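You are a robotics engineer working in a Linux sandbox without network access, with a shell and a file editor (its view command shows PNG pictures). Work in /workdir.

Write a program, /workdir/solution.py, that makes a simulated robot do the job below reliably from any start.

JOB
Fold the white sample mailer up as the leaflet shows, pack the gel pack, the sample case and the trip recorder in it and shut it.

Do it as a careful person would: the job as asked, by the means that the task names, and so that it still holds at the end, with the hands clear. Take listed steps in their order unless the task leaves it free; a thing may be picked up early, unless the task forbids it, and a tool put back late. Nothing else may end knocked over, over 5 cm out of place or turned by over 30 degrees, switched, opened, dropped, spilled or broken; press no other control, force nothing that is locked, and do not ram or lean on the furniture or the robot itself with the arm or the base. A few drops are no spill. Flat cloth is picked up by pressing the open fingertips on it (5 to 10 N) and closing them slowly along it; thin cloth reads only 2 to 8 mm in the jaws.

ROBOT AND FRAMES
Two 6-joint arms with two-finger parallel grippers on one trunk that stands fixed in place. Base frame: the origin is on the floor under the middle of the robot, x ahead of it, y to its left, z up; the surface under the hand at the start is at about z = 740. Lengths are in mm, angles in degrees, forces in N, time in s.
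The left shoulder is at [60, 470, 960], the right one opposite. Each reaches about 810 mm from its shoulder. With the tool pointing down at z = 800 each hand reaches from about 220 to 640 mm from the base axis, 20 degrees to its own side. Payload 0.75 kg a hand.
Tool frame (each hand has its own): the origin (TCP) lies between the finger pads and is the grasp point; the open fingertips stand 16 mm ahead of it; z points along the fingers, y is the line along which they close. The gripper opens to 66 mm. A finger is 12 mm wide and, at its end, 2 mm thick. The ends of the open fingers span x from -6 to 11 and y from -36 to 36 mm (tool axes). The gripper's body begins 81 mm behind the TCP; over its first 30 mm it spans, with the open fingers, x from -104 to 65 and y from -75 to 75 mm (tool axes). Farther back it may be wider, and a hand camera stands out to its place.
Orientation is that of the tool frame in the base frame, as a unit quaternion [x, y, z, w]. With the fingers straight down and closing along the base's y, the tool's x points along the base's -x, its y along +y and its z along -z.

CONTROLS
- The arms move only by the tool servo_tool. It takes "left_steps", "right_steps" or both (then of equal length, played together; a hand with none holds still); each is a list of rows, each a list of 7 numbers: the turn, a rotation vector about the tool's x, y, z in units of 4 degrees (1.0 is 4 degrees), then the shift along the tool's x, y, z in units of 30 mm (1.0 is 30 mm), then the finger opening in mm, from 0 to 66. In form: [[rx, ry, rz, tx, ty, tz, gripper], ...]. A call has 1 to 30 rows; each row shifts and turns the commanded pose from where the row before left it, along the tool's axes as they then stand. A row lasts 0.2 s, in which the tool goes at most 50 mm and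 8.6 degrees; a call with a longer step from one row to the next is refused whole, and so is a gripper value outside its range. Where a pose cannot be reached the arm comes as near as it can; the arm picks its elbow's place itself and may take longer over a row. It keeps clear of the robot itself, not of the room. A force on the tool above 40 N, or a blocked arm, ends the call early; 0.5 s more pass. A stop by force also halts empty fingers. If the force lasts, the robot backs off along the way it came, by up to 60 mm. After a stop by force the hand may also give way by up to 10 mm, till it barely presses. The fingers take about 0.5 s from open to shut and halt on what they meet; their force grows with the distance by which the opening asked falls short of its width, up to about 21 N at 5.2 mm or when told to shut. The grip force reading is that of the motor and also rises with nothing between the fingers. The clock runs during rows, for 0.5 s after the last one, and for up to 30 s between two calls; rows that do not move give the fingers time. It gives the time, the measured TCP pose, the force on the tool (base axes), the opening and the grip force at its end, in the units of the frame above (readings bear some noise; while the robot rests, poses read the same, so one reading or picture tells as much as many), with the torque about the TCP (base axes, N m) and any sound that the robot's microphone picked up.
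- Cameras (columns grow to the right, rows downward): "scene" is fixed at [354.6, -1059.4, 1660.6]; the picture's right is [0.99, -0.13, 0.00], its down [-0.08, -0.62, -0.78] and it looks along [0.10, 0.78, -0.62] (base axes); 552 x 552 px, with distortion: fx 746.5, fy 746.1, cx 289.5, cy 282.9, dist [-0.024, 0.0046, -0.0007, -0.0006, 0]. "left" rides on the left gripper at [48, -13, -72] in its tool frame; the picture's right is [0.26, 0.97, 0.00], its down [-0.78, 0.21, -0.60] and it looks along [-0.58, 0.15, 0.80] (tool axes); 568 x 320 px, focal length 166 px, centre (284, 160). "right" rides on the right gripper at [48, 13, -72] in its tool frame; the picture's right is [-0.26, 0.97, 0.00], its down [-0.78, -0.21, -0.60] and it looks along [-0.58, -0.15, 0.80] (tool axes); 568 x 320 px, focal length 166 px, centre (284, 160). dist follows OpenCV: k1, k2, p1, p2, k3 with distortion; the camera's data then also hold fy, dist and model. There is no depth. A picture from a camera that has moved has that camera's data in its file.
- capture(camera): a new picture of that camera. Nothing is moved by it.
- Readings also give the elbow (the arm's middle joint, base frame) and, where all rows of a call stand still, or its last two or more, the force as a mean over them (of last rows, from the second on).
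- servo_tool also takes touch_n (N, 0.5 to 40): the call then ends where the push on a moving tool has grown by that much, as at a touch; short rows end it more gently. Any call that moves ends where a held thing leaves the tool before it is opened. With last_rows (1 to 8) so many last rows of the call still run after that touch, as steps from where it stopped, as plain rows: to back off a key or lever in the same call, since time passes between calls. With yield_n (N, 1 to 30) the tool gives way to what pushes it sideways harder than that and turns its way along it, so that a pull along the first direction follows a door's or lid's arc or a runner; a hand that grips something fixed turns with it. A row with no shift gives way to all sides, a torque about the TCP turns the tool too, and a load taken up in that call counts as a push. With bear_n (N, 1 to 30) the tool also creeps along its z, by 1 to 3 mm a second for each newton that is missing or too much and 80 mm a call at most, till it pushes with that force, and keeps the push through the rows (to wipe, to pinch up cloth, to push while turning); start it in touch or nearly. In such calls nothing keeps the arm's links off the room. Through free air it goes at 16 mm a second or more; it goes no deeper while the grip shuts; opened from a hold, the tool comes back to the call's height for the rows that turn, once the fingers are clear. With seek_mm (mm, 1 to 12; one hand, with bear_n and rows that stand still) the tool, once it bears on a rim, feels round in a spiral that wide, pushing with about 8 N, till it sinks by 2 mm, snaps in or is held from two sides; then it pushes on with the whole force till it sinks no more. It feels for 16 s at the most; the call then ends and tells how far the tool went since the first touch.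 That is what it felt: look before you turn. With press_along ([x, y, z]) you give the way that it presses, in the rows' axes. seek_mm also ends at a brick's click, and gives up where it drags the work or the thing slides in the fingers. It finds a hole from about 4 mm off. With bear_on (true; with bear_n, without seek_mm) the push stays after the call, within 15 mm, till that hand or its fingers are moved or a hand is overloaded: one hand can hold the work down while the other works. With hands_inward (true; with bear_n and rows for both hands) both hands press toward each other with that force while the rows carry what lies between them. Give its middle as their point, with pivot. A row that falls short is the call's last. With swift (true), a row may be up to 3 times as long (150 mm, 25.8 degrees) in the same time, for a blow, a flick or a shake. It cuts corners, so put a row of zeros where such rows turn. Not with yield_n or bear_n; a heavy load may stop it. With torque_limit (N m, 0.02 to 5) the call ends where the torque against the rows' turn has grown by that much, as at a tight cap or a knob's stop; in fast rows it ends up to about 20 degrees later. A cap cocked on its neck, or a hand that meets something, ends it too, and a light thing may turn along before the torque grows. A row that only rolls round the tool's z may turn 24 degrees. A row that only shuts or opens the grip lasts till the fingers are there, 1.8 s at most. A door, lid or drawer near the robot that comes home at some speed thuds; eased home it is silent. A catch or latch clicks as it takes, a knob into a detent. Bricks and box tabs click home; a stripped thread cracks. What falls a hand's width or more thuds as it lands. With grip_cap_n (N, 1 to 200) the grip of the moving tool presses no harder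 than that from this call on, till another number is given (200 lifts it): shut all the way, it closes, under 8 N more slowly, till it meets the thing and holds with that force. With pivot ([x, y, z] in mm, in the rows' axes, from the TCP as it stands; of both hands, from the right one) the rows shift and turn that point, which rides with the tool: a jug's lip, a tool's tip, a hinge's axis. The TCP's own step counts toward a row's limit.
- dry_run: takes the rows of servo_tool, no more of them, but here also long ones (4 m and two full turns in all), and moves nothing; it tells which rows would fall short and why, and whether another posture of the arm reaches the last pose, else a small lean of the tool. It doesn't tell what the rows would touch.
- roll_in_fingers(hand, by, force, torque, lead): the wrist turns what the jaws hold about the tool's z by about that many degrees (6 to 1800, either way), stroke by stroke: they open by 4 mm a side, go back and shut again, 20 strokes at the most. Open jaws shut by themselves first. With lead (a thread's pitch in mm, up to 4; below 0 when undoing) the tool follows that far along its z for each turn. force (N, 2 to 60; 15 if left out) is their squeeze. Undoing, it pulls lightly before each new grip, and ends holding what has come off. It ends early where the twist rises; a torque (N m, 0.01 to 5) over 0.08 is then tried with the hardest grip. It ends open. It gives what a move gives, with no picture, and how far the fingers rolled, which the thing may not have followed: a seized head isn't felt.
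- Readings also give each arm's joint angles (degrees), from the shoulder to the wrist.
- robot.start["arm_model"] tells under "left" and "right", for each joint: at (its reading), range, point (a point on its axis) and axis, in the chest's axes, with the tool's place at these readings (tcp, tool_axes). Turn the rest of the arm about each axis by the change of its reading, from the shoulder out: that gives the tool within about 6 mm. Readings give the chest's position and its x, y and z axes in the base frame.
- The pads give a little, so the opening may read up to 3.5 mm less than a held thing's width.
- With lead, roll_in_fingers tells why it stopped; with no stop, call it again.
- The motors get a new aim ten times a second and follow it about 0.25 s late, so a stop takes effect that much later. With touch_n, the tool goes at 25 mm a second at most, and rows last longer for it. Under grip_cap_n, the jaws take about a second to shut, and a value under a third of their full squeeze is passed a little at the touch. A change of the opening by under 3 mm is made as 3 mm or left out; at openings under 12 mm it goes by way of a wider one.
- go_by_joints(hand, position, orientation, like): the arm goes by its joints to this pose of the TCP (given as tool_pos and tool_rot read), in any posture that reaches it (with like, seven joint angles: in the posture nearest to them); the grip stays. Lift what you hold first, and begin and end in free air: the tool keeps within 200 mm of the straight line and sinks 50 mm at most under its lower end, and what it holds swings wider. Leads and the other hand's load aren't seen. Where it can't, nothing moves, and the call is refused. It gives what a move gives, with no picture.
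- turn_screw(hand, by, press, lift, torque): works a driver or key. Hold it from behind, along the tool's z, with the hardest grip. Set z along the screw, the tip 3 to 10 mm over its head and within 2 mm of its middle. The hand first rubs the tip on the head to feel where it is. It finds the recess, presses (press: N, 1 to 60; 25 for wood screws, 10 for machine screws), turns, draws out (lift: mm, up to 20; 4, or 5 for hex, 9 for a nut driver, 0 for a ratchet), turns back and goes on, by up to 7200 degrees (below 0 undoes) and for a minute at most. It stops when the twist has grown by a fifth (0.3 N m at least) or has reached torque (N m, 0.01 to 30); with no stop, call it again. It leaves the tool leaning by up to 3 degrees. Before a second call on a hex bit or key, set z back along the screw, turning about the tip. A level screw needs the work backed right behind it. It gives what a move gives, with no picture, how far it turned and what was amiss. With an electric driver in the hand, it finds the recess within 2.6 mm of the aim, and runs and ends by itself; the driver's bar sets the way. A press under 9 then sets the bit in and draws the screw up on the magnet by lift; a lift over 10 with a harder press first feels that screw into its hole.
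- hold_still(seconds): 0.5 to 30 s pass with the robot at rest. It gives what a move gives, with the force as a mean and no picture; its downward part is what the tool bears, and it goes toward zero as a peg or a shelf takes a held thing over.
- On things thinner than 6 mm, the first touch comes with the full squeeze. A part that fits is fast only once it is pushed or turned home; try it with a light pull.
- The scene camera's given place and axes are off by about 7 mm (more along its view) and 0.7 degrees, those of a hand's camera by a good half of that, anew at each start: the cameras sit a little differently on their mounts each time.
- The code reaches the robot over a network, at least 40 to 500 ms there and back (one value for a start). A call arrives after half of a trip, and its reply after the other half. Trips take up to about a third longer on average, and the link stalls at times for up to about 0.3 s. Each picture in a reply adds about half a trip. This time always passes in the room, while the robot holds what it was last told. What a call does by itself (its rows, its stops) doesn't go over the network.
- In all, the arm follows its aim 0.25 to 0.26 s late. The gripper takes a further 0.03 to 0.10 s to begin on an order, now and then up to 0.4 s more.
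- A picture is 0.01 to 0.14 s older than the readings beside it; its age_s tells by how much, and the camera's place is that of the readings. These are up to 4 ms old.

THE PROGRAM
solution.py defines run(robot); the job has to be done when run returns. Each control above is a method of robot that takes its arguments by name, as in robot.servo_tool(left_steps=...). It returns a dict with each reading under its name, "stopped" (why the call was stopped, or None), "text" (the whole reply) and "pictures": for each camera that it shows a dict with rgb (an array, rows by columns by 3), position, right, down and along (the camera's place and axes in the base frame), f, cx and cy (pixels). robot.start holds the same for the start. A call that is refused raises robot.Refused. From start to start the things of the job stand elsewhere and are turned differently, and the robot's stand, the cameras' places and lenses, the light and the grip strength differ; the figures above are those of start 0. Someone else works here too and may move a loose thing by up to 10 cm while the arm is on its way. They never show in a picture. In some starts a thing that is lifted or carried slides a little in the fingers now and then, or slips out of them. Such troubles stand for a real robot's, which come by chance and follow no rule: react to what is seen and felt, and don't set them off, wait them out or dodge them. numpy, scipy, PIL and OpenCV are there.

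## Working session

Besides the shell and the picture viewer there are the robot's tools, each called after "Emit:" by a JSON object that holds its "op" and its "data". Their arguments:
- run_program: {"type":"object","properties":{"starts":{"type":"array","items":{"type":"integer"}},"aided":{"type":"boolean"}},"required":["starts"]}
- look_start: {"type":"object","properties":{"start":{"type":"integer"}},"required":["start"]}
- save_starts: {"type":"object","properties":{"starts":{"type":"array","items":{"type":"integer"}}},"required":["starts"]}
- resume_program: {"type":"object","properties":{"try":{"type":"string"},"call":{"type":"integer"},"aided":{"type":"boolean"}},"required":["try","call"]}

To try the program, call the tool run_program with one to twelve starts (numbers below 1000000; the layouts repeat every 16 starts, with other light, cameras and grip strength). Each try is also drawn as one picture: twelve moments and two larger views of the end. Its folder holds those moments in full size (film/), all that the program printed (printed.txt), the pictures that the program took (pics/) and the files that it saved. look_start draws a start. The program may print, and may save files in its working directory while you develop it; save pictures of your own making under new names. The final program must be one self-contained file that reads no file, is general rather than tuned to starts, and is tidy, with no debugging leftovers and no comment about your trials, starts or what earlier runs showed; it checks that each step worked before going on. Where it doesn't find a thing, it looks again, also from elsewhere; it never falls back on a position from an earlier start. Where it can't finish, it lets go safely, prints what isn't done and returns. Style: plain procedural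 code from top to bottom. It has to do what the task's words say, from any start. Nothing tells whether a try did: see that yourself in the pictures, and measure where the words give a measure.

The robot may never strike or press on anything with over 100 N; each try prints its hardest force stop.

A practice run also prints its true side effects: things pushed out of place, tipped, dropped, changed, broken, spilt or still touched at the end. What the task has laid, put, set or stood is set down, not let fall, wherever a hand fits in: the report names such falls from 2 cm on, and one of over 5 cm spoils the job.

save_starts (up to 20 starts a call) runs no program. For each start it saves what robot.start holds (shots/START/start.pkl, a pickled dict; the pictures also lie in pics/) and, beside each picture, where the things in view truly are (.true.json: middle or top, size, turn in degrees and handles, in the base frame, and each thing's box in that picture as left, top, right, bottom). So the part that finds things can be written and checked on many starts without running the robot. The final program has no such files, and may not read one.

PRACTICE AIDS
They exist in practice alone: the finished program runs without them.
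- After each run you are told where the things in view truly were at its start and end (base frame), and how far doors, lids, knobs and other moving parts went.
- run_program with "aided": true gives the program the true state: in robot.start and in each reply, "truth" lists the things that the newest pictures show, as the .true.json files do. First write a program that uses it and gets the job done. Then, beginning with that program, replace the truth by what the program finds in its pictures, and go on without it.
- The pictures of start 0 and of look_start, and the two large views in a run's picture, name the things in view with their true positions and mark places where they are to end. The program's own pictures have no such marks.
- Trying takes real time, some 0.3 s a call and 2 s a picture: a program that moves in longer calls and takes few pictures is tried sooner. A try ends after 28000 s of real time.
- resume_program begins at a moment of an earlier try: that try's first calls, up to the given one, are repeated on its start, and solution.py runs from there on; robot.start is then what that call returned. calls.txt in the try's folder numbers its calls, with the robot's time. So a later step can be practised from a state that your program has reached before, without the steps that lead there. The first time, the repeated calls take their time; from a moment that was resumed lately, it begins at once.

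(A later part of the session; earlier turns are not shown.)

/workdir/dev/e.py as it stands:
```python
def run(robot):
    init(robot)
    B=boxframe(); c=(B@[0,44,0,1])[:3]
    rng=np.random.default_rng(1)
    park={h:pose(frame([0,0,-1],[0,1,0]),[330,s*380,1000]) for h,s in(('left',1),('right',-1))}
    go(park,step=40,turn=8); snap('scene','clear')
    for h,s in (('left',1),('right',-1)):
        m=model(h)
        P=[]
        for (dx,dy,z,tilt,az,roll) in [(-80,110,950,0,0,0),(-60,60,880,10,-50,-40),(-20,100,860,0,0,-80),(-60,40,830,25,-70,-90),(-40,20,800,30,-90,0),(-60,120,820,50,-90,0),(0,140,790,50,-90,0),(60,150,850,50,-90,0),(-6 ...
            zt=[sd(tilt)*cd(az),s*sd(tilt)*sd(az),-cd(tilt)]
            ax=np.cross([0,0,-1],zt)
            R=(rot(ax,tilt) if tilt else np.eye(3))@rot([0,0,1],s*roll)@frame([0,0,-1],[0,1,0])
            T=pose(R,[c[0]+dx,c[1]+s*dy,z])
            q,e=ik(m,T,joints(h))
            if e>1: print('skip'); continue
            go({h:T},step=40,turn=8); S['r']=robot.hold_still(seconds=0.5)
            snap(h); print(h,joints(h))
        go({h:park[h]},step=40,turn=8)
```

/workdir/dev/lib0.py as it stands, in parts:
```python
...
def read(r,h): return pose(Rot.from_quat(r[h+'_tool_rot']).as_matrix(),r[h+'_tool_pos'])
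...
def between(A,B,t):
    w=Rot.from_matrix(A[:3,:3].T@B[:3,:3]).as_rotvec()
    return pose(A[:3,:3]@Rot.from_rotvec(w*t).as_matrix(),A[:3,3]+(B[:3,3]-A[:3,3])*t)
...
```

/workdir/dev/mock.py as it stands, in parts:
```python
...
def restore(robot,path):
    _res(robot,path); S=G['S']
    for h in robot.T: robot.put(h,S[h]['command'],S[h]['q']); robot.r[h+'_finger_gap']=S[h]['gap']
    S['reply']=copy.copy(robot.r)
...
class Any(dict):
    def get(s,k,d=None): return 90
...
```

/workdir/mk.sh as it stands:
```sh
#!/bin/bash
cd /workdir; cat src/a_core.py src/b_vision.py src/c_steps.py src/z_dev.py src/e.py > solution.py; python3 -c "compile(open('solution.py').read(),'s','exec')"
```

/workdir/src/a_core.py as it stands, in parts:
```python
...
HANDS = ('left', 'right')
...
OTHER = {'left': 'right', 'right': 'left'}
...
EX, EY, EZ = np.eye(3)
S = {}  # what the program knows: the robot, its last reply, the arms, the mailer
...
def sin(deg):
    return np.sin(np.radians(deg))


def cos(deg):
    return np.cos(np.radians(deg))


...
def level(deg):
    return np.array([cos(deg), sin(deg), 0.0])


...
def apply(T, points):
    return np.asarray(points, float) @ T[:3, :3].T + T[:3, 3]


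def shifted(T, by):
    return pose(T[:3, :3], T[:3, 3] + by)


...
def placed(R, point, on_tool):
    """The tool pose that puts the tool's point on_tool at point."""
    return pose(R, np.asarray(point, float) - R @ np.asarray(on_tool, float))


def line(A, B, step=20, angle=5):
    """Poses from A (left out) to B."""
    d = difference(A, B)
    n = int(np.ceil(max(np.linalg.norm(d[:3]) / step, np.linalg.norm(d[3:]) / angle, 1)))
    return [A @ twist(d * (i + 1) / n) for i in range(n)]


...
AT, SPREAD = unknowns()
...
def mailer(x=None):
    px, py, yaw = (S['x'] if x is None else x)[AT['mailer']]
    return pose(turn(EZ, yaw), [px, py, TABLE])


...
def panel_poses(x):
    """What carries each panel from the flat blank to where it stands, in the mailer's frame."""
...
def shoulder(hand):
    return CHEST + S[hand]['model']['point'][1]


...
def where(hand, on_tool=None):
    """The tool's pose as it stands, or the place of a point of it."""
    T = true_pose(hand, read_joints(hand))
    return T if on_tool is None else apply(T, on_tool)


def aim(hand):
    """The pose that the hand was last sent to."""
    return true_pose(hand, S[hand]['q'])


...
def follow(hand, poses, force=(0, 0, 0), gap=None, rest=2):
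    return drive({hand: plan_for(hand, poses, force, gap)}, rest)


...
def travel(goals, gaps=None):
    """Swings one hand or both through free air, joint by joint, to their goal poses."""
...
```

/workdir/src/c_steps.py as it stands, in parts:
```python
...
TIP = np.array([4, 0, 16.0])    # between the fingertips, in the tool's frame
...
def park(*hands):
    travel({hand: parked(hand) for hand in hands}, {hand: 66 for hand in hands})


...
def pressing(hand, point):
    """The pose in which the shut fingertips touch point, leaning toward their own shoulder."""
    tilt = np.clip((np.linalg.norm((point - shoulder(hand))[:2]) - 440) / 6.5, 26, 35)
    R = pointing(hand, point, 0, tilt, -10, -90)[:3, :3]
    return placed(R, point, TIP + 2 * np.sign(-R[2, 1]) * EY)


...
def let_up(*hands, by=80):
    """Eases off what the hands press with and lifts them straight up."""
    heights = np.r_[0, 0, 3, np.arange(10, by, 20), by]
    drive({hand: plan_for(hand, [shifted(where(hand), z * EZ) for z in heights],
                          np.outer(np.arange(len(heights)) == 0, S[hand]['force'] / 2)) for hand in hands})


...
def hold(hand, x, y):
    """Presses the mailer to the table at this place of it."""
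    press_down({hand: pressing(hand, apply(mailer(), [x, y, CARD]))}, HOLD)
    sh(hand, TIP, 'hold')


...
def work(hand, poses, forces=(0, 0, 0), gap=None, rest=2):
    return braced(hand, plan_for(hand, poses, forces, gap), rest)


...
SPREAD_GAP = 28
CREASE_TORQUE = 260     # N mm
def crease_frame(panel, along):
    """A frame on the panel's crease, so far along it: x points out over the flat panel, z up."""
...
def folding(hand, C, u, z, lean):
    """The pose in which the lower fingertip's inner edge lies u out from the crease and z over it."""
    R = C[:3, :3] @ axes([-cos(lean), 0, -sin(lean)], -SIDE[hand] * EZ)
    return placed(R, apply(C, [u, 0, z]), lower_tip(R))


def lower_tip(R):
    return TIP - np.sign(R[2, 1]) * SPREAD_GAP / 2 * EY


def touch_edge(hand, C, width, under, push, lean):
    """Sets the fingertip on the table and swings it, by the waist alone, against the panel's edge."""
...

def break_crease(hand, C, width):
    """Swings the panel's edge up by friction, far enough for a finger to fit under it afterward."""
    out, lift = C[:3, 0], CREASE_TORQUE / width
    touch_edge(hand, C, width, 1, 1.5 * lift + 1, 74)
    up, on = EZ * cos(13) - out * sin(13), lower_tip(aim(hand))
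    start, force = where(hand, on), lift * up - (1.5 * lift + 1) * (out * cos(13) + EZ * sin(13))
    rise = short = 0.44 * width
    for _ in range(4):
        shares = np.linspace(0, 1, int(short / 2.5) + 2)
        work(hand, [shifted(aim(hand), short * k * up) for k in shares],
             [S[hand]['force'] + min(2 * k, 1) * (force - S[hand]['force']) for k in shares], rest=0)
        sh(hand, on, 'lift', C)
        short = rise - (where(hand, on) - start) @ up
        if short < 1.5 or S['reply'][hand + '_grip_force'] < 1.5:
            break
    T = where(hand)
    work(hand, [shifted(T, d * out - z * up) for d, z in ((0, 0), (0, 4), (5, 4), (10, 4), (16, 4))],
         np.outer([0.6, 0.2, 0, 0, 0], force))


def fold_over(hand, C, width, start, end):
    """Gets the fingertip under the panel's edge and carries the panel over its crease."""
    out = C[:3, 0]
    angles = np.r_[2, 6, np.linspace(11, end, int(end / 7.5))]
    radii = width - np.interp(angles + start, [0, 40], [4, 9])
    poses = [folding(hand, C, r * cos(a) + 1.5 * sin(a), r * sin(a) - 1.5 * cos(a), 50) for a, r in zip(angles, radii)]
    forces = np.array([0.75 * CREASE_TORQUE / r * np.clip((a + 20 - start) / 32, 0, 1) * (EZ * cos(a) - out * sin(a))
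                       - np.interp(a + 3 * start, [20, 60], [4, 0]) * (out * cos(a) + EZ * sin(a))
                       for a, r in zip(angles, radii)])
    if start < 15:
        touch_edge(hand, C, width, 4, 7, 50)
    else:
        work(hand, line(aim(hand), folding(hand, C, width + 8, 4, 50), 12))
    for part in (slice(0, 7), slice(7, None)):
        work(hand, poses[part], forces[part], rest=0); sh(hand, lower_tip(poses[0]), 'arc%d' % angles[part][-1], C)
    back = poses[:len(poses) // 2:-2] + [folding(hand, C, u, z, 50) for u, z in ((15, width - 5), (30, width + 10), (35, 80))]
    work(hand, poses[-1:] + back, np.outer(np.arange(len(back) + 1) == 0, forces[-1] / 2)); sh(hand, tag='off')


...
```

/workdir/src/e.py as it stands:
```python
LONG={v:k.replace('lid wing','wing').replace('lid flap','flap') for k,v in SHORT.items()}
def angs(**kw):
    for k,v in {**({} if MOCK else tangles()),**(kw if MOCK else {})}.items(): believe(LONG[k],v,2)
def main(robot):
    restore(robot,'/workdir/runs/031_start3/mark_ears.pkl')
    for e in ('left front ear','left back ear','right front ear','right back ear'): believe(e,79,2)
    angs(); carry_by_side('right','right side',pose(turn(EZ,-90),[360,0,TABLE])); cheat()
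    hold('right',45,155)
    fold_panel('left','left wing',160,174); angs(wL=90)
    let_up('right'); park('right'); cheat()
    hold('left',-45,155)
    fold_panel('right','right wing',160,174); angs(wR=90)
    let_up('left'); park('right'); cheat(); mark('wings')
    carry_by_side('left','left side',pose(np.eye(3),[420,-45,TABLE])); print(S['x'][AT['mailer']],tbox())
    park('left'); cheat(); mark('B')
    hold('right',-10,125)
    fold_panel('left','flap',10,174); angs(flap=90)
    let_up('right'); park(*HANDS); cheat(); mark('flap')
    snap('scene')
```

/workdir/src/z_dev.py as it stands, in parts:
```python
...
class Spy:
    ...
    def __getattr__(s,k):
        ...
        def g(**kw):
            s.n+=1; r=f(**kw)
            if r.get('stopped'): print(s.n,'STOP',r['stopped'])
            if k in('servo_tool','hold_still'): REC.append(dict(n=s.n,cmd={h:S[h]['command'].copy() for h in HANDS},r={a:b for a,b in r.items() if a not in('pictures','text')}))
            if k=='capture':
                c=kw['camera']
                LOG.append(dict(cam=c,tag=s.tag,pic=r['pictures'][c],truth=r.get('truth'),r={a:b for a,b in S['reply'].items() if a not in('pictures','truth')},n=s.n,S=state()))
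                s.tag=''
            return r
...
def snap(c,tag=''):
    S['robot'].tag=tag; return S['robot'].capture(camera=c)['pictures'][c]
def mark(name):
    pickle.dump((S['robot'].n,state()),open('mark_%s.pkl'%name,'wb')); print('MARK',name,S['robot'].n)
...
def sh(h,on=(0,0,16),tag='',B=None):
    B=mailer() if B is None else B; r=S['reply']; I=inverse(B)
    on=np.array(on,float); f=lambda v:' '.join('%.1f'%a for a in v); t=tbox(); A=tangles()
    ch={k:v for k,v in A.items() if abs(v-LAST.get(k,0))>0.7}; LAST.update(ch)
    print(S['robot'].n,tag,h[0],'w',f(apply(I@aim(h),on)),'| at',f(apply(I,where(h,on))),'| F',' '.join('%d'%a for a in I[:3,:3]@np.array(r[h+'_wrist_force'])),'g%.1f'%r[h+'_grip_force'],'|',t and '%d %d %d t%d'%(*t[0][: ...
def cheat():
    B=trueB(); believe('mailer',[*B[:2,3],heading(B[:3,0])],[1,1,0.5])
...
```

Emit:
{"op": "resume_program", "data": {"try": "031_start3", "call": 104, "aided": true}}

```text
start 3: the program ran to its end; ended at 418 s after 57 calls; force stops 0; side effects: none; picture: runs/033_start3/film.png
truly, at the start (base frame, mm): white sample mailer middle [391.0, -35.0, 741.0], turned -17.0 degrees; gel pack middle [458.0, 293.0, 751.0], turned -65.0 degrees; white sample mailer inside top [391.0, -33.0, 743.0], turned -17.0 degrees; sample case middle [498.0, -301.0, 752.0], turned 46.0 degrees; trip recorder middle [362.0, -284.0, 749.0], turned -139.0 degrees; white sample mailer left back ear middle [305.0, 72.0, 741.0], turned to 0.0 degrees (shut 90.0, open 0.0); white sample mailer inner wall middle [354.0, -157.0, 741.0], turned to 0.0 degrees (shut 90.0, open 0.0); white sample mailer left lid wing middle [337.0, 142.0, 741.0], turned to 0.0 degrees (shut 90.0, open 0.0); white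 sample mailer wall top middle [361.0, -134.0, 741.0], turned to -0.0 degrees (shut 90.0, open 0.0); white sample mailer back wall middle [413.0, 40.0, 741.0], turned to -0.0 degrees (shut 90.0, open 0.0); white sample mailer front wall middle [368.0, -110.0, 741.0], turned to -0.0 degrees (shut 90.0, open 0.0); white sample mailer lid middle [434.0, 110.0, 741.0], turned to -0.0 degrees (shut 90.0, open 0.0); white sample mailer left side middle [282.0, -2.0, 741.0], turned to 0.0 degrees (shut 90.0, open 0.0); white sample mailer right front ear middle [476.0, -144.0, 741.0], turned to -0.0 degrees (shut 90.0, open 0.0); white sample mailer lid flap middle [454.0, 176.0, 741.0], turned to 0.0 degrees (shut 90.0, open 0.0); white sample mailer left front ear middle [259.0, -79.0, 741.0], turned to -0.0 degrees (shut 90.0, open 0.0)
truly, at the end (base frame, mm): white sample mailer middle [423.0, -46.0, 742.0], turned 0.0 degrees; gel pack middle [458.0, 293.0, 751.0], turned -65.0 degrees; white sample mailer inside top [423.0, -44.0, 743.0], turned 0.0 degrees; sample case middle [498.0, -301.0, 752.0], turned 46.0 degrees; trip recorder middle [362.0, -284.0, 749.0], turned -139.0 degrees; white sample mailer inner wall middle [423.0, -174.0, 742.0], turned to -0.0 degrees (shut 90.0, open 0.0); white sample mailer lid flap middle [423.0, 156.0, 759.0], turned to 91.7 degrees (shut 90.0, open 0.0); white sample mailer wall top middle [423.0, -149.0, 742.0], turned to 0.0 degrees (shut 90.0, open 0.0); white sample mailer left front ear middle [350.0, -104.0, 770.0], turned to 79.5 degrees (shut 90.0, open 0.0); white sample mailer left lid wing middle [332.0, 107.0, 757.0], turned to 77.6 degrees (shut 90.0, open 0.0); white sample mailer front wall middle [423.0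, -124.0, 742.0], turned to 0.4 degrees (shut 90.0, open 0.0); white sample mailer lid middle [423.0, 105.0, 741.0], turned to 0.1 degrees (shut 90.0, open 0.0); white sample mailer right front ear middle [495.0, -104.0, 770.0], turned to 79.4 degrees (shut 90.0, open 0.0); white sample mailer left side middle [325.0, -46.0, 762.0], turned to 72.6 degrees (shut 90.0, open 0.0); white sample mailer right lid wing middle [509.0, 108.0, 757.0], turned to 93.1 degrees (shut 90.0, open 0.0); white sample mailer left back ear middle [348.0, 12.0, 769.0], turned to 78.4 degrees (shut 90.0, open 0.0)
truly, parts that move: white sample mailer left back ear turns from 90 (shut) to 0 (open) degrees: 0 at the start, 0 to 78.6 on the way, 78.4 at the end; white sample mailer inner wall turns from 90 (shut) to 0 (open) degrees: 0 at the start, 0 to 0 on the way, -0 at the end; white sample mailer left lid wing turns from 90 (shut) to 0 (open) degrees: 0 at the start, 0 to 172 on the way, 77.6 at the end; white sample mailer wall top turns from 90 (shut) to 0 (open) degrees: -0 at the start, -0 to -0 on the way, 0 at the end; white sample mailer back wall turns from 90 (shut) to 0 (open) degrees: -0 at the start, -0.4 to 0.1 on the way, -0.1 at the end; white sample mailer front wall turns from 90 (shut) to 0 (open) degrees: -0 at the start, -0 to 0.4 on the way, 0.4 at the end; white sample mailer lid turns from 90 (shut) to 0 (open) degrees: -0 at the start, -0.1 to 0.3 on the way, 0.1 at the end; white sample mailer left side turns from 90 (shut) to 0 (open) degrees: 0 at the start, 0 to 73.2 on the way, 72.6 at the end
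107 grip r w 95.7 10.0 15.9 | at 96.2 10.0 16.3 | F 3 -7 1 g25.5 | 387 -6 -85 t0 sR=73 feR=80 beL=78 feL=80 sL=73
108 carried r w 87.9 -24.5 15.9 | at 88.7 -21.1 15.8 | F -3 5 0 g25.0 | 365 0 -90 t0 
111 hold r w 43.6 156.1 4.0 | at 43.8 155.2 2.6 | F 0 0 19 g19.9 | 365 0 -90 t0 
114 push l w 33.6 0.5 -0.2 | at 32.4 -0.1 0.2 | F 9 -4 5 g5.1 | 364 -1 -90 t0 
115 lift l w 30.1 0.5 14.9 | at 30.1 0.3 12.6 | F 12 -1 -6 g5.9 | 364 -1 -90 t0 wL=21
116 lift l w 29.4 0.5 17.7 | at 26.8 -0.1 19.2 | F 13 0 -3 g5.8 | 364 -1 -90 t0 wL=33
119 push l w 31.0 0.1 0.4 | at 15.9 8.7 0.7 | F -1 -7 0 g1.0 | 365 -1 -90 t0 wL=27
120 arc40 l w 20.9 0.0 15.9 | at 9.5 9.3 10.8 | F 1 -3 -12 g2.0 | 364 -1 -90 t0 wL=48
121 arc174 l w -25.9 0.0 4.2 | at -26.2 1.1 5.4 | F 12 18 20 g0.1 | 368 2 -92 t0 wL=172 wR=2
122 off l w -111.3 164.0 90.5 | at -110.3 163.7 83.4 | F 3 8 -2 g0.1 | 368 3 -92 t0 wL=93
126 hold l w -43.7 156.1 4.0 | at -43.2 155.9 3.8 | F -3 -5 19 g19.1 | 368 3 -92 t0 wL=78
129 push r w 35.3 0.9 -1.0 | at 34.4 2.2 -0.6 | F 10 0 3 g3.3 | 368 3 -92 t0 
130 lift r w 31.8 0.9 14.1 | at 31.6 2.3 12.0 | F 6 9 -6 g6.2 | 368 3 -92 t0 wR=21
131 lift r w 31.2 0.9 16.7 | at 26.2 2.1 21.9 | F 11 1 -2 g5.1 | 368 3 -92 t0 wR=40
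134 push r w 31.5 0.2 -0.3 | at 14.6 -10.6 -0.2 | F 2 0 0 g0.1 | 368 3 -92 t0 wR=31
135 arc40 r w 20.9 -0.0 15.9 | at 9.6 -9.7 9.9 | F 1 0 -12 g2.3 | 368 3 -92 t0 wR=52
136 arc174 r w -25.9 -0.0 4.2 | at -27.9 -1.6 4.9 | F 14 -18 20 g0.1 | 372 -1 -90 t0 wR=172
137 off r w 111.3 164.0 90.5 | at 111.0 164.1 83.1 | F -1 3 -2 g0.1 | 372 -1 -90 t0 wR=93
MARK wings 139
143 grip l w -95.9 10.0 15.9 | at -96.4 11.2 17.4 | F -1 -1 0 g25.0 | 371 0 -90 t0 
144 carried l w 34.3 -47.3 15.9 | at 35.3 -44.0 16.9 | F 9 3 5 g24.6 | 424 -47 0 t0 
[423.5 -46.2  -0.1] ([424.0, -47.0, 741.0], 0.0, 0)
MARK B 146
   miss right [-0.5 -3.3  3.7  0.9  0.1 -0.3]
148 hold r w -9.3 126.5 4.1 | at -8.4 125.8 1.7 | F -2 -3 20 g19.2 | 424 -47 0 t0 
151 push l w 33.3 -0.3 -0.5 | at 33.1 -1.2 -0.2 | F 9 -2 3 g5.0 | 424 -47 0 t0 
152 lift l w 30.0 -0.3 14.0 | at 29.2 -1.5 15.1 | F 14 1 -6 g7.0 | 424 -47 0 t0 flap=26
155 push l w 31.2 -1.0 0.2 | at 30.7 -2.7 0.4 | F 5 -4 0 g1.9 | 423 -45 0 t0 flap=12
156 arc40 l w 19.9 0.0 15.1 | at 18.1 -3.2 18.7 | F 5 0 -8 g2.7 | 423 -46 0 t0 flap=50
157 arc174 l w -24.6 0.0 4.1 | at -25.7 2.3 5.3 | F 10 13 19 g0.0 | 423 -46 0 t0 flap=172
158 off l w 14.0 227.0 90.5 | at 13.1 226.6 88.7 | F 0 0 -1 g0.1 | 423 -46 0 t0 flap=92
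MARK flap 160
```

```bash
cd /workdir; python3 - <<'E'
s=open('src/c_steps.py').read()
s=s.replace("def break_crease(hand, C, width):","def break_crease(hand, C, width, angle=25):")
s=s.replace("""    touch_edge(hand, C, width, 1, 1.5 * lift + 1, 74)
    up, on = EZ * cos(13) - out * sin(13), lower_tip(aim(hand))
    start, force = where(hand, on), lift * up - (1.5 * lift + 1) * (out * cos(13) + EZ * sin(13))
    rise = short = 0.44 * width
""","""    push = max(1.5 * lift + 1, 7)
    touch_edge(hand, C, width, 1, push, 74)
    up, on = EZ * cos(angle / 2) - out * sin(angle / 2), lower_tip(aim(hand))
    start, force = where(hand, on), lift * up - push * (out * cos(angle / 2) + EZ * sin(angle / 2))
    rise = short = width * sin(angle)
""")
s=s.replace("np.linspace(0, 1, int(short / 2.5) + 2)","np.linspace(0, 1, int(short / width * 15) + 2)").replace("if short < 1.5 or","if short < 0.08 * width or")
s=s.replace("""        break_crease(hand, C, width)
""","""        break_crease(hand, C, width)
""")
s+='''

# ---------------------------------------------------------------- rolling the front wall

def on_inner_wall(angles, reach):
    """A point on the inner wall's outer face, so far from its crease, and the way into that face."""
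    x = S['x'].copy()
    for name, angle in zip(('front wall', 'wall top', 'inner wall'), angles):
        x[AT[name]] = angle
    T = mailer() @ panel_poses(x)['inner wall']
    return apply(T, [0, -106.6 - reach, 0]), T[:3, 2]


def raise_front(hand):
    C, _ = crease_frame('front wall', 0)
    travel({hand: folding(hand, C, 100, 70, 74)}, {hand: SPREAD_GAP})
    break_crease(hand, C, 89.4, 38)
    fold_over(hand, C, 89.4, 15, 97)


def roll_front(hand):
    """The far finger tips the inner wall over the ears and down, the near one backs the front wall, and both pinch."""
    C, _ = crease_frame('front wall', 0)
    inward = -C[:3, 0]
    # front wall, wall top, inner wall, lean, push, inward push
    keys = np.array([[25, 0, 0, 50, 0, 0], [45, 0, 0, 50, 0, 0], [60, 5, 4, 50, 3, 0], [90, 8, 7, 55, 5, 0], [90, 45, 12, 65, 10, 0],
                     [90, 80, 15, 78, 12, 3], [90, 90, 30, 85, 11, 10], [90, 90, 60, 90, 10, 14], [90, 90, 88, 90, 10, 16]], float)
    steps = np.r_[0, np.cumsum(np.maximum(np.abs(np.diff(keys[:, :3], axis=0)).sum(1) / 7, 1))]
    rows = np.array([np.interp(np.linspace(0, steps[-1], int(steps[-1]) + 1), steps, column) for column in keys.T]).T
    poses, forces, gaps = [], [], []
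    for *angles, lean, push, extra in rows:
        point, normal = on_inner_wall(angles, 27)
        R = folding(hand, C, 0, 0, lean)[:3, :3]
        gap = np.clip((point - C[:3, 3]) @ inward + 1.5, 0, 40) if sum(angles) > 185 else 38
        poses.append(placed(R, point, TIP + np.sign(R[:, 1] @ inward) * (gap / 2 + (sum(angles) < 180)) * EY))
        forces.append(push * normal + extra * inward)
        gaps.append(gap - 2.5 * (sum(angles) > 200))
    work(hand, line(aim(hand), shifted(poses[0], -25 * inward + 30 * EZ)), gap=38)
    work(hand, line(aim(hand), shifted(poses[0], -15 * inward)) + poses[:1])
    for i in range(0, len(poses), 3):
        work(hand, poses[i:i + 3], forces[i:i + 3], gaps[i:i + 3], rest=0); sh(hand, TIP, 'roll%d %d' % (rows[i:i + 3][-1, :3].sum(), S['reply'][hand + '_finger_gap']))
    work(hand, poses[-1:] * 3, 4 * inward, 0); sh(hand, TIP, 'pinch %d' % S['reply'][hand + '_finger_gap'])
    work(hand, poses[-1:] * 3, gap=30); sh(hand, TIP, 'open')
    work(hand, [shifted(poses[-1], z * EZ) for z in (10, 30, 50, 70)]); sh(hand, TIP, 'off')
'''
open('src/c_steps.py','w').write(s)
s=open('src/z_dev.py').read()
s=s.replace("            if r.get('stopped'): print(s.n,'STOP',r['stopped'])\n","            if r.get('stopped'): print(s.n,'STOP',r['stopped'])\n            for key in r:\n                if 'sound' in key and r[key]: print(s.n,key,r[key])\n")
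open('src/z_dev.py','w').write(s)
s=open('src/e.py').read()
i=s.index('def main')
s=s[:i]+'''def main(robot):
    restore(robot,'/workdir/runs/033_start3/mark_flap.pkl')
    hold('left',0,25)
    raise_front('right'); mark('front')
    roll_front('right')
    let_up('left'); park(*HANDS); cheat(); mark('rolled')
    snap('scene')
'''
open('src/e.py','w').write(s)
E
./mk.sh; python3 dev/mock.py 3; grep -rh -i -m3 'sound\|click\|thud' runs/*/calls.txt | head -3
```

```text
   !! call 170 braced hands 14 low 49 leaflet 482 platform 165
   !! call 171 braced hands 14 low 49 leaflet 476 platform 165
MARK front 171
   !! call 179 braced hands 15 low 49 leaflet 478 platform 165
   !! call 180 braced hands 4 low 49 leaflet 478 platform 165
   !! call 181 braced hands 1 low 49 leaflet 480 platform 165
   !! call 182 braced hands 1 low 49 leaflet 482 platform 165
   !! call 183 braced hands 1 low 49 leaflet 484 platform 165
   !! call 184 braced hands 1 low 49 leaflet 486 platform 165
   !! call 185 braced hands 0 low 49 leaflet 486 platform 165
   !! call 186 braced hands 1 low 49 leaflet 486 platform 165
   !! call 187 braced hands 1 low 49 leaflet 486 platform 165
   !! call 188 braced hands 1 low 49 leaflet 482 platform 165
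   !! call 189 let_up hands 1 low 49 leaflet 467 platform 165
   !! call 190 travel hands 1 low 131 leaflet 453 platform 85
MARK rolled 190
time 54 calls 30
```

```bash
cd /workdir; python3 - <<'E'
s=open('src/c_steps.py').read()
s=s.replace("tilt = np.clip((np.linalg.norm((point - shoulder(hand))[:2]) - 440) / 6.5, 26, 35)","tilt = np.interp(np.linalg.norm((point - shoulder(hand))[:2]), [520, 600, 670], [25, 30, 34])")
s=s.replace("fold_over(hand, C, 89.4, 15, 97)","fold_over(hand, C, 89.4, 15, 90)")
s=s.replace("""[90, 8, 7, 55, 5, 0], [90, 45, 12, 65, 10, 0],
                     [90, 80, 15, 78, 12, 3], [90, 90, 30, 85, 11, 10], [90, 90, 60, 90, 10, 14], [90, 90, 88, 90, 10, 16]], float)""","""[90, 8, 7, 50, 5, 0], [90, 45, 12, 52, 10, 0],
                     [90, 80, 15, 58, 12, 0], [90, 90, 30, 58, 11, 0], [90, 90, 60, 90, 10, 0], [90, 90, 88, 90, 10, 0]], float)""")
i=s.index("    # front wall, wall top, inner wall, lean"); j=s.index("    work(hand, poses[-1:] * 3, 4 * inward")
s=s[:i]+'''
    def stretch(keys):
        """Poses, forces and gaps through keys of three crease angles, lean and push."""
        keys = np.array(keys, float)
        steps = np.r_[0, np.cumsum(np.maximum(np.abs(np.diff(keys[:, :4], axis=0)).sum(1) / 7, 1))]
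        rows = np.array([np.interp(np.linspace(0, steps[-1], int(steps[-1]) + 1), steps, column) for column in keys.T]).T
        poses, forces, gaps = [], [], []
        for *angles, lean, push in rows:
            point, normal = on_inner_wall(angles, 27)
            R = folding(hand, C, 0, 0, lean)[:3, :3]
            pinching = sum(angles) > 195
            gap = (point - C[:3, 3]) @ inward + 1.5 if pinching else 40
            poses.append(placed(R, point, TIP + np.sign(R[:, 1] @ inward) * gap / 2 * EY))
            forces.append(push * (normal * EZ if pinching else normal))
            gaps.append(gap - 2.5 * pinching)
        return poses, forces, gaps, rows

    poses, forces, gaps, rows = stretch([[25, 0, 0, 50, 0], [45, 0, 0, 50, 0], [60, 5, 4, 50, 3], [90, 8, 7, 50, 5], [90, 45, 12, 52, 10], [90, 80, 20, 56, 12]])
    work(hand, line(aim(hand), shifted(poses[0], -25 * inward + 30 * EZ)), gap=40)
    work(hand, line(aim(hand), shifted(poses[0], -15 * inward)) + poses[:1])
    for i in range(0, len(poses), 4):
        work(hand, poses[i:i + 4], forces[i:i + 4], gaps[i:i + 4], rest=0); sh(hand, TIP, 'roll%d %d' % (rows[i:i + 4][-1, :3].sum(), S['reply'][hand + '_finger_gap']))
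    other = OTHER[hand]
    follow(other, [shifted(where(other), z * EZ + d * inward) for z, d in ((0, 0), (0, 0), (5, 0), (20, 10), (40, 25), (60, 50), (70, 80))])
    poses, forces, gaps, rows = stretch([[90, 80, 20, 56, 12], [90, 80, 22, 90, 12], [90, 90, 30, 90, 11], [90, 90, 88, 90, 10]])
    for i in range(0, len(poses), 3):
        follow(hand, poses[i:i + 3], forces[i:i + 3], gaps[i:i + 3], rest=0); sh(hand, TIP, 'roll%d %d' % (rows[i:i + 3][-1, :3].sum(), S['reply'][hand + '_finger_gap']))
'''+s[j:].replace("work(","follow(").replace("4 * inward, 0","gap=0")
open('src/c_steps.py','w').write(s)
E
sed -i "s/hold('left',0,25)/hold('left',0,30)/; s/let_up('left'); park/park/" src/e.py; ./mk.sh; python3 dev/mock.py 3
```

```text
MARK front 171
MARK rolled 191
time 55 calls 31
```

Emit:
{"op": "resume_program", "data": {"try": "033_start3", "call": 160, "aided": true}}

```text
start 3: the program ran to its end; ended at 476 s after 32 calls; force stops 0; side effects: none; picture: runs/034_start3/film.png
truly, at the start (base frame, mm): white sample mailer middle [391.0, -35.0, 741.0], turned -17.0 degrees; gel pack middle [458.0, 293.0, 751.0], turned -65.0 degrees; white sample mailer inside top [391.0, -33.0, 743.0], turned -17.0 degrees; sample case middle [498.0, -301.0, 752.0], turned 46.0 degrees; trip recorder middle [362.0, -284.0, 749.0], turned -139.0 degrees; white sample mailer left back ear middle [305.0, 72.0, 741.0], turned to 0.0 degrees (shut 90.0, open 0.0); white sample mailer inner wall middle [354.0, -157.0, 741.0], turned to 0.0 degrees (shut 90.0, open 0.0); white sample mailer left lid wing middle [337.0, 142.0, 741.0], turned to 0.0 degrees (shut 90.0, open 0.0); white sample mailer wall top middle [361.0, -134.0, 741.0], turned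 to -0.0 degrees (shut 90.0, open 0.0); white sample mailer back wall middle [413.0, 40.0, 741.0], turned to -0.0 degrees (shut 90.0, open 0.0); white sample mailer front wall middle [368.0, -110.0, 741.0], turned to -0.0 degrees (shut 90.0, open 0.0); white sample mailer lid middle [434.0, 110.0, 741.0], turned to -0.0 degrees (shut 90.0, open 0.0); white sample mailer left side middle [282.0, -2.0, 741.0], turned to 0.0 degrees (shut 90.0, open 0.0); white sample mailer right front ear middle [476.0, -144.0, 741.0], turned to -0.0 degrees (shut 90.0, open 0.0); white sample mailer lid flap middle [454.0, 176.0, 741.0], turned to 0.0 degrees (shut 90.0, open 0.0); white sample mailer left front ear middle [259.0, -79.0, 741.0], turned to -0.0 degrees (shut 90.0, open 0.0)
truly, at the end (base frame, mm): white sample mailer middle [425.0, -50.0, 742.0], turned 0.0 degrees; gel pack middle [458.0, 293.0, 751.0], turned -65.0 degrees; white sample mailer inside top [425.0, -48.0, 743.0], turned 0.0 degrees; sample case middle [498.0, -301.0, 752.0], turned 46.0 degrees; trip recorder middle [362.0, -284.0, 749.0], turned -139.0 degrees; white sample mailer inner wall middle [424.0, -177.0, 748.0], turned to 1.3 degrees (shut 90.0, open 0.0); white sample mailer lid flap middle [426.0, 152.0, 759.0], turned to 91.6 degrees (shut 90.0, open 0.0); white sample mailer wall top middle [424.0, -153.0, 744.0], turned to 5.1 degrees (shut 90.0, open 0.0); white sample mailer left front ear middle [352.0, -107.0, 770.0], turned to 79.4 degrees (shut 90.0, open 0.0); white sample mailer left lid wing middle [336.0, 105.0, 757.0], turned to 77.6 degrees (shut 90.0, open 0.0); white sample mailer front wall middle [424.0, -128.0, 743.0], turned to 2.9 degrees (shut 90.0, open 0.0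); white sample mailer lid middle [426.0, 102.0, 742.0], turned to 0.0 degrees (shut 90.0, open 0.0); white sample mailer right front ear middle [497.0, -108.0, 770.0], turned to 79.3 degrees (shut 90.0, open 0.0); white sample mailer left side middle [327.0, -49.0, 762.0], turned to 72.5 degrees (shut 90.0, open 0.0); white sample mailer right lid wing middle [512.0, 103.0, 757.0], turned to 93.1 degrees (shut 90.0, open 0.0); white sample mailer left back ear middle [350.0, 9.0, 769.0], turned to 78.3 degrees (shut 90.0, open 0.0)
truly, parts that move: white sample mailer left back ear turns from 90 (shut) to 0 (open) degrees: 0 at the start, 0 to 78.6 on the way, 78.3 at the end; white sample mailer inner wall turns from 90 (shut) to 0 (open) degrees: 0 at the start, -1.4 to 13.8 on the way, 1.3 at the end; white sample mailer left lid wing turns from 90 (shut) to 0 (open) degrees: 0 at the start, 0 to 172 on the way, 77.6 at the end; white sample mailer wall top turns from 90 (shut) to 0 (open) degrees: -0 at the start, -0 to 18.2 on the way, 5.1 at the end; white sample mailer back wall turns from 90 (shut) to 0 (open) degrees: -0 at the start, -0.4 to 0.2 on the way, -0.1 at the end; white sample mailer front wall turns from 90 (shut) to 0 (open) degrees: -0 at the start, -0 to 19.7 on the way, 2.9 at the end; white sample mailer lid turns from 90 (shut) to 0 (open) degrees: -0 at the start, -0.1 to 0.3 on the way, 0 at the end; white sample mailer left side turns from 90 (shut) to 0 (open) degrees: 0 at the start, 0 to 73.2 on the way, 72.5 at the end
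   miss left [-2.3  3.1  3.2 -0.7 -0.2 -0.2]
162 hold l w 0.8 28.5 4.0 | at 2.2 29.9 3.4 | F 1 1 21 g18.1 | 423 -47 0 t0 beL=78 sR=73 sL=73 feR=79 feL=80 wR=93 wL=78
165 push r w 89.7 1.0 -1.2 | at 90.6 3.6 -0.7 | F 7 -1 0 g2.3 | 423 -47 0 t0 
166 lift r w 71.8 1.0 50.8 | at 71.0 3.0 51.0 | F 5 1 -4 g2.8 | 423 -47 0 t0 inner=14 top=18 front=20
169 arc39 r w 62.8 -0.0 50.2 | at 57.8 -1.8 50.5 | F 0 0 -6 g0.1 | 423 -47 0 t0 inner=1 top=5 front=5
170 arc90 r w 1.5 -0.0 80.4 | at -3.9 -5.0 80.2 | F 4 -7 2 g0.0 | 423 -47 0 t0 
171 off r w 4.0 -80.9 90.5 | at 4.8 -80.9 89.5 | F -1 0 0 g0.1 | 423 -47 0 t0 
MARK front 171
174 roll46 40 r w -0.0 -126.4 43.1 | at -0.6 -124.7 41.6 | F 0 0 -6 g0.1 | 424 -47 0 t0 
175 roll74 40 r w -0.0 -101.0 59.8 | at -4.3 -92.7 59.6 | F 1 0 -6 g0.0 | 424 -47 0 t0 
176 roll103 40 r w -0.0 -67.4 65.2 | at -9.0 -56.9 65.1 | F -6 -4 2 g0.1 | 424 -48 0 t0 
177 roll130 40 r w -0.0 -52.2 59.5 | at -12.5 -41.1 54.6 | F -7 -4 2 g0.0 | 424 -48 0 t0 
178 roll157 40 r w -0.0 -42.6 48.4 | at -11.2 -39.3 35.8 | F -8 -6 3 g0.0 | 424 -48 0 t0 
179 roll183 40 r w -0.0 -39.3 34.8 | at -4.6 -47.7 17.6 | F -6 -5 4 g0.1 | 424 -48 0 t0 
180 roll190 39 r w -0.0 -39.4 31.3 | at -3.4 -49.0 14.9 | F -7 -5 5 g0.1 | 424 -48 0 t0 front=4
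182 roll190 40 r w 0.0 -41.6 35.0 | at -3.5 -52.3 17.3 | F -8 -6 2 g0.0 | 425 -50 0 t0 front=3 flap=92
183 roll191 40 r w -0.0 -43.0 41.3 | at -0.3 -54.3 23.9 | F -8 -8 1 g0.1 | 425 -50 0 t0 
184 roll212 29 r w -0.0 -42.0 31.5 | at -5.0 -47.4 15.6 | F 2 2 2 g0.0 | 425 -50 0 t0 
185 roll233 23 r w -0.0 -45.1 23.8 | at -3.5 -49.7 11.2 | F 7 6 -2 g0.0 | 425 -50 0 t0 
186 roll254 15 r w -0.0 -49.4 19.0 | at -1.9 -52.8 9.0 | F 11 11 -5 g0.1 | 425 -50 0 t0 
187 roll268 8 r w -0.0 -52.6 17.6 | at -1.0 -54.3 10.4 | F 10 10 -5 g0.1 | 425 -50 0 t0 
188 pinch 0 r w -0.0 -52.6 17.6 | at -0.6 -54.2 10.8 | F 7 6 -2 g19.9 | 425 -50 0 t0 
189 open r w -0.0 -52.6 17.6 | at -0.8 -54.8 9.7 | F 9 9 -3 g0.0 | 425 -50 0 t0 
190 off r w -0.0 -52.6 87.6 | at 0.5 -53.3 81.6 | F 5 4 -2 g0.0 | 425 -50 0 t0 
MARK rolled 191
```

```bash
cd /workdir; python3 - <<'E'
s=open('src/c_steps.py').read()
s=s.replace("fold_over(hand, C, 89.4, 15, 90)","fold_over(hand, C, 86, 0, 92)")
s=s.replace("""def fold_over(hand, C, width, start, end):""","""def fold_over(hand, C, width, start, end, edge=None):""").replace("touch_edge(hand, C, width, 4, 7, 50)","touch_edge(hand, C, edge or width, 4, 7, 50)").replace("86, 0, 92)","84, 0, 92, 89.4)")
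s=s.replace("- np.interp(a + 3 * start, [20, 60], [4, 0]) *","- np.interp(a + 3 * start, [10, 50], [160 / width, 0]) *")
open('src/c_steps.py','w').write(s)
E
sed -i "s/mark('front')/mark('front')\n    if not MOCK and tangles().get('front',0)<30: return/" src/e.py; ./mk.sh; python3 dev/mock.py 3
```

```text
MARK front 172
MARK rolled 192
time 58 calls 32
```

Emit:
{"op": "resume_program", "data": {"try": "033_start3", "call": 160, "aided": true}}

```text
start 3: the program ran to its end; ended at 479 s after 33 calls; force stops 0; side effects: none; picture: runs/035_start3/film.png
truly, at the start (base frame, mm): white sample mailer middle [391.0, -35.0, 741.0], turned -17.0 degrees; gel pack middle [458.0, 293.0, 751.0], turned -65.0 degrees; white sample mailer inside top [391.0, -33.0, 743.0], turned -17.0 degrees; sample case middle [498.0, -301.0, 752.0], turned 46.0 degrees; trip recorder middle [362.0, -284.0, 749.0], turned -139.0 degrees; white sample mailer left back ear middle [305.0, 72.0, 741.0], turned to 0.0 degrees (shut 90.0, open 0.0); white sample mailer inner wall middle [354.0, -157.0, 741.0], turned to 0.0 degrees (shut 90.0, open 0.0); white sample mailer left lid wing middle [337.0, 142.0, 741.0], turned to 0.0 degrees (shut 90.0, open 0.0); white sample mailer wall top middle [361.0, -134.0, 741.0], turned to -0.0 degrees (shut 90.0, open 0.0); white sample mailer back wall middle [413.0, 40.0, 741.0], turned to -0.0 degrees (shut 90.0, open 0.0); white sample mailer front wall middle [368.0, -110.0, 741.0], turned to -0.0 degrees (shut 90.0, open 0.0); white sample mailer lid middle [434.0, 110.0, 741.0], turned to -0.0 degrees (shut 90.0, open 0.0); white sample mailer left side middle [282.0, -2.0, 741.0], turned to 0.0 degrees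 (shut 90.0, open 0.0); white sample mailer right front ear middle [476.0, -144.0, 741.0], turned to -0.0 degrees (shut 90.0, open 0.0); white sample mailer lid flap middle [454.0, 176.0, 741.0], turned to 0.0 degrees (shut 90.0, open 0.0); white sample mailer left front ear middle [259.0, -79.0, 741.0], turned to -0.0 degrees (shut 90.0, open 0.0)
truly, at the end (base frame, mm): white sample mailer middle [427.0, -56.0, 742.0], turned 0.0 degrees; gel pack middle [458.0, 293.0, 751.0], turned -65.0 degrees; white sample mailer inside top [427.0, -54.0, 743.0], turned 0.0 degrees; sample case middle [498.0, -301.0, 752.0], turned 46.0 degrees; trip recorder middle [362.0, -284.0, 749.0], turned -139.0 degrees; white sample mailer wall top middle [427.0, -131.0, 781.0], turned to 80.6 degrees (shut 90.0, open 0.0); white sample mailer lid flap middle [428.0, 146.0, 759.0], turned to 91.5 degrees (shut 90.0, open 0.0); white sample mailer inner wall middle [427.0, -111.0, 796.0], turned to 0.9 degrees (shut 90.0, open 0.0); white sample mailer left front ear middle [349.0, -106.0, 773.0], turned to 96.7 degrees (shut 90.0, open 0.0); white sample mailer front wall middle [427.0, -123.0, 761.0], turned to 61.2 degrees (shut 90.0, open 0.0); white sample mailer lid middle [428.0, 95.0, 742.0], turned to -0.0 degrees (shut 90.0, open 0.0); white sample mailer right front ear middle [504.0, -106.0, 773.0], turned to 96.8 degrees (shut 90.0, open 0.0); white sample mailer left side middle [325.0, -56.0, 761.0], turned to 62.5 degrees (shut 90.0, open 0.0); white sample mailer right lid wing middle [514.0, 97.0, 757.0], turned to 93.0 degrees (shut 90.0, open 0.0); white sample mailer left back ear middle [347.0, 2.0, 772.0], turned to 78.1 degrees (shut 90.0, open 0.0); white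 sample mailer back wall middle [427.0, 22.0, 742.0], turned to 0.0 degrees (shut 90.0, open 0.0)
truly, parts that move: white sample mailer left back ear turns from 90 (shut) to 0 (open) degrees: 0 at the start, 0 to 78.4 on the way, 78.1 at the end; white sample mailer inner wall turns from 90 (shut) to 0 (open) degrees: 0 at the start, -1 to 13.8 on the way, 0.9 at the end; white sample mailer left lid wing turns from 90 (shut) to 0 (open) degrees: 0 at the start, 0 to 77.6 on the way, 77.6 at the end; white sample mailer wall top turns from 90 (shut) to 0 (open) degrees: -0 at the start, -0 to 143.5 on the way, 80.6 at the end; white sample mailer back wall turns from 90 (shut) to 0 (open) degrees: -0 at the start, -0.1 to 1.4 on the way, 0 at the end; white sample mailer front wall turns from 90 (shut) to 0 (open) degrees: -0 at the start, -0 to 105.6 on the way, 61.2 at the end; white sample mailer lid turns from 90 (shut) to 0 (open) degrees: -0 at the start, -0.1 to 0.9 on the way, -0 at the end; white sample mailer left side turns from 90 (shut) to 0 (open) degrees: 0 at the start, 0 to 72.6 on the way, 62.5 at the end
-5 g2.7 | 423 -47 0 t0 inner=14 top=16 front=20
169 push r w 85.3 -0.0 -0.3 | at 78.2 -4.0 -0.0 | F 3 -1 1 g1.3 | 423 -47 0 t0 top=3 front=7
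170 arc40 r w 58.0 -0.0 47.5 | at 57.1 -2.9 43.6 | F 1 0 -9 g0.5 | 423 -47 0 t0 inner=6 top=10 front=33
171 arc92 r w -1.1 -0.0 75.0 | at -2.8 -1.1 72.7 | F 6 -8 3 g1.1 | 423 -47 0 t0 inner=5 top=9 front=88 feR=89 feL=89 sR=71 sL=71
172 off r w 4.0 -80.9 90.5 | at 4.4 -83.3 88.5 | F -2 -2 0 g0.7 | 423 -47 0 t0 inner=2 top=5 front=63 feR=80 sR=71 feL=80
MARK front 172
175 roll46 40 r w -0.0 -126.4 43.1 | at -0.3 -127.2 40.2 | F 0 0 -7 g0.1 | 423 -47 0 t0 inner=1 top=3 front=49
176 roll74 39 r w -0.0 -101.0 59.8 | at -1.5 -98.2 58.4 | F 0 -1 -7 g0.1 | 423 -47 0 t0 front=71 feR=82 feL=82 sL=70
177 roll103 39 r w -0.0 -67.4 65.2 | at -4.2 -63.1 63.4 | F -7 -7 3 g0.1 | 423 -47 0 t0 inner=5 top=8 front=94 feR=101 feL=100 sR=70
178 roll130 40 r w -0.0 -52.2 59.5 | at -3.6 -47.3 57.6 | F -6 -6 7 g0.1 | 423 -47 0 t0 inner=11 top=16 front=101 feR=129 feL=127 sR=68 sL=67
179 roll157 41 r w -0.0 -42.6 48.4 | at -4.4 -37.3 43.9 | F -5 -3 9 g2.8 | 423 -47 0 t0 top=43 inner=12 front=103 feR=135 feL=133 sR=66 sL=66
180 roll183 42 r w -0.0 -39.3 34.8 | at -3.6 -35.0 38.6 | F -14 -10 24 g5.3 | 423 -47 0 t0 top=51 front=105 feR=145 feL=145 sR=68 sL=68
181 roll190 42 r w -0.0 -39.4 31.3 | at -3.4 -35.0 38.1 | F -15 -11 27 g5.4 | 424 -47 0 t0 top=52 feR=146 feL=146
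183 roll190 41 r w 0.0 -41.6 35.0 | at -1.6 -35.9 41.6 | F -11 -7 22 g2.7 | 425 -46 0 t0 top=54 feR=150 feL=150 flap=92 sR=70
184 roll191 40 r w -0.0 -43.0 41.3 | at -1.6 -37.0 48.9 | F -11 -8 24 g0.0 | 426 -46 0 t0 
185 roll212 30 r w -0.0 -42.0 31.5 | at -0.7 -34.2 48.6 | F -6 -5 34 g0.0 | 426 -49 0 t0 top=56 feR=152 feL=152 sR=71
186 roll233 25 r w -0.0 -45.1 23.8 | at -2.2 -44.7 22.5 | F 5 6 10 g7.8 | 425 -51 0 t0 top=118 front=106 inner=8 feR=171 feL=171 sR=67 sL=67
187 roll254 17 r w -0.0 -49.4 19.0 | at 1.3 -48.4 23.9 | F -5 -4 5 g13.7 | 428 -46 0 t0 top=141 front=90 inner=2 feR=166 feL=166 sR=66
188 roll268 16 r w -0.0 -52.6 17.6 | at 1.6 -49.6 23.8 | F 6 6 5 g24.8 | 429 -46 0 t0 top=143 front=88 feR=165 feL=165 sR=65
189 pinch 16 r w -0.0 -52.6 17.6 | at 1.7 -49.7 23.8 | F -3 -3 6 g24.9 | 429 -46 0 t0 
190 open r w -0.0 -52.6 17.6 | at 1.7 -50.3 22.8 | F -1 -1 5 g0.0 | 429 -46 0 t0 top=135 inner=4 front=82 feR=163 feL=163
191 off r w -0.0 -52.6 87.6 | at -0.6 -55.2 81.2 | F 0 0 -3 g0.9 | 427 -56 0 t13 top=123 front=72 lid=1 back=1 feR=153 feL=152 wL=78
MARK rolled 192
```

```bash
cd /workdir; python3 - <<'E'
s=open('src/c_steps.py').read()
i=s.index('def on_inner_wall')
s=s[:i]+'''def between(keys, step):
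    """Rows that lead through the keys in even steps."""
    keys = np.array(keys, float)
    marks = np.r_[0, np.cumsum(np.maximum(np.abs(np.diff(keys, axis=0)).sum(1) / step, 1))]
    return np.array([np.interp(np.linspace(0, marks[-1], int(marks[-1]) + 1), marks, column) for column in keys.T]).T


def rolled(front, top, inner):
    """The wall top's crease and the inner wall's edge: so far out from the front wall's crease and so far over it."""
    ways = [level(a)[:2] for a in np.cumsum([front, top, inner])]
    return 43 * ways[0], 43 * ways[0] + 7 * ways[1] + 39.4 * ways[2]


def rolling(hand, C, spot, lean, gap):
    """The pose in which the far finger's tip is at spot, out from the front wall's crease and over it."""
    R = folding(hand, C, 0, 0, lean)[:3, :3]
    return placed(R, apply(C, [spot[0], 0, spot[1]]), TIP - np.sign(R[:, 1] @ C[:3, 0]) * (gap / 2 + 1) * EY)


def curl_front(hand, C):
    """Curls the front wall up by its edge, so that the inner wall comes down on the ears from above."""
    poses, forces, gaps = [], [], []
    rows = between([[5, 4, 1], [12, 10, 6], [18, 19, 12], [22, 45, 12], [30, 70, 12], [55, 85, 12], [75, 86, 12], [85, 86, 14]], 7)
    for front, top, inner in rows:
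        crease, edge = rolled(front, top, inner)
        angle = front + top + inner
        spot = edge - 9 * level(max(angle, 78))[:2] + 2.5 * level(angle - 90)[:2]
        torques = CREASE_TORQUE * np.clip([(front - 5) / 12, (top - 4) / 12], 0, 1)
        touch = edge if angle < 78 else spot
        f = np.linalg.solve([[-arm[1], arm[0]] for arm in (touch, touch - crease)], torques)
        f *= min(1, 14 / (np.linalg.norm(f) + 1e-6))
        gaps.append(np.interp(angle, [90, 130], [0, 46]))
        poses.append(rolling(hand, C, spot, 54, gaps[-1]))
        forces.append(f[0] * C[:3, 0] + f[1] * EZ)
    work(hand, line(aim(hand), shifted(poses[0], 12 * C[:3, 0] + 20 * EZ)), gap=0)
    work(hand, line(aim(hand), shifted(poses[0], 12 * C[:3, 0]), 8))
    work(hand, line(aim(hand), poses[0], 4), -2 * C[:3, 0]); sh(hand, TIP, 'at')
    for i in range(0, len(poses), 3):
        work(hand, poses[i:i + 3], forces[i:i + 3], gaps[i:i + 3], rest=0); sh(hand, TIP, 'curl %d %d' % tuple(rows[i:i + 3][-1, :2]))


def tuck_inner_wall(hand, C):
    """The far finger turns the inner wall down while the near one backs the front wall."""
    poses, forces, gaps = [], [], []
    rows = between([[86, 86, 14, 54], [87, 88, 14, 90], [90, 90, 30, 90], [90, 90, 88, 90]], 7)
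    for front, top, inner, lean in rows:
        angle = front + top + inner
        spot = rolled(front, top, inner)[1] - 10 * level(angle)[:2] + 2.5 * level(angle - 90)[:2]
        gap = np.interp(lean, [60, 90], [46, 0.5 - spot[0]])
        poses.append(rolling(hand, C, spot, lean, gap))
        forces.append(11 * cos(angle) * EZ)
        gaps.append(gap - np.interp(inner, [15, 50], [0, 3]))
    for i in range(0, len(poses), 3):
        follow(hand, poses[i:i + 3], forces[i:i + 3], gaps[i:i + 3], rest=0); sh(hand, TIP, 'tuck%d %d' % (rows[i:i + 3][-1, 2], S['reply'][hand + '_finger_gap']))
    follow(hand, poses[-1:] * 3, gap=0); sh(hand, TIP, 'pinch %d' % S['reply'][hand + '_finger_gap'])
    follow(hand, poses[-1:] * 3, gap=30); sh(hand, TIP, 'open')
    follow(hand, [shifted(poses[-1], z * EZ) for z in (10, 30, 50, 70)]); sh(hand, TIP, 'off')


def roll_front(hand):
    C, other = crease_frame('front wall', 0)[0], OTHER[hand]
    hold(other, 0, 30)
    travel({hand: folding(hand, C, 100, 70, 74)}, {hand: SPREAD_GAP})
    break_crease(hand, C, 89.4, 38); mark('front')
    curl_front(hand, C)
    follow(other, [shifted(where(other), z * EZ - d * C[:3, 0]) for z, d in ((0, 0), (0, 0), (5, 0), (20, 10), (40, 25), (60, 50), (70, 80))]); mark('curled')
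    tuck_inner_wall(hand, C)
'''
open('src/c_steps.py','w').write(s)
s=open('src/e.py').read()
i=s.index('def main')
s=s[:i]+'''def main(robot):
    restore(robot,'/workdir/runs/033_start3/mark_flap.pkl')
    roll_front('right')
    park(*HANDS); cheat(); mark('rolled')
    snap('scene')
'''
open('src/e.py','w').write(s)
E
./mk.sh; python3 dev/mock.py 3
```

```text
MARK front 167
MARK curled 180
MARK rolled 190
time 49 calls 30
```

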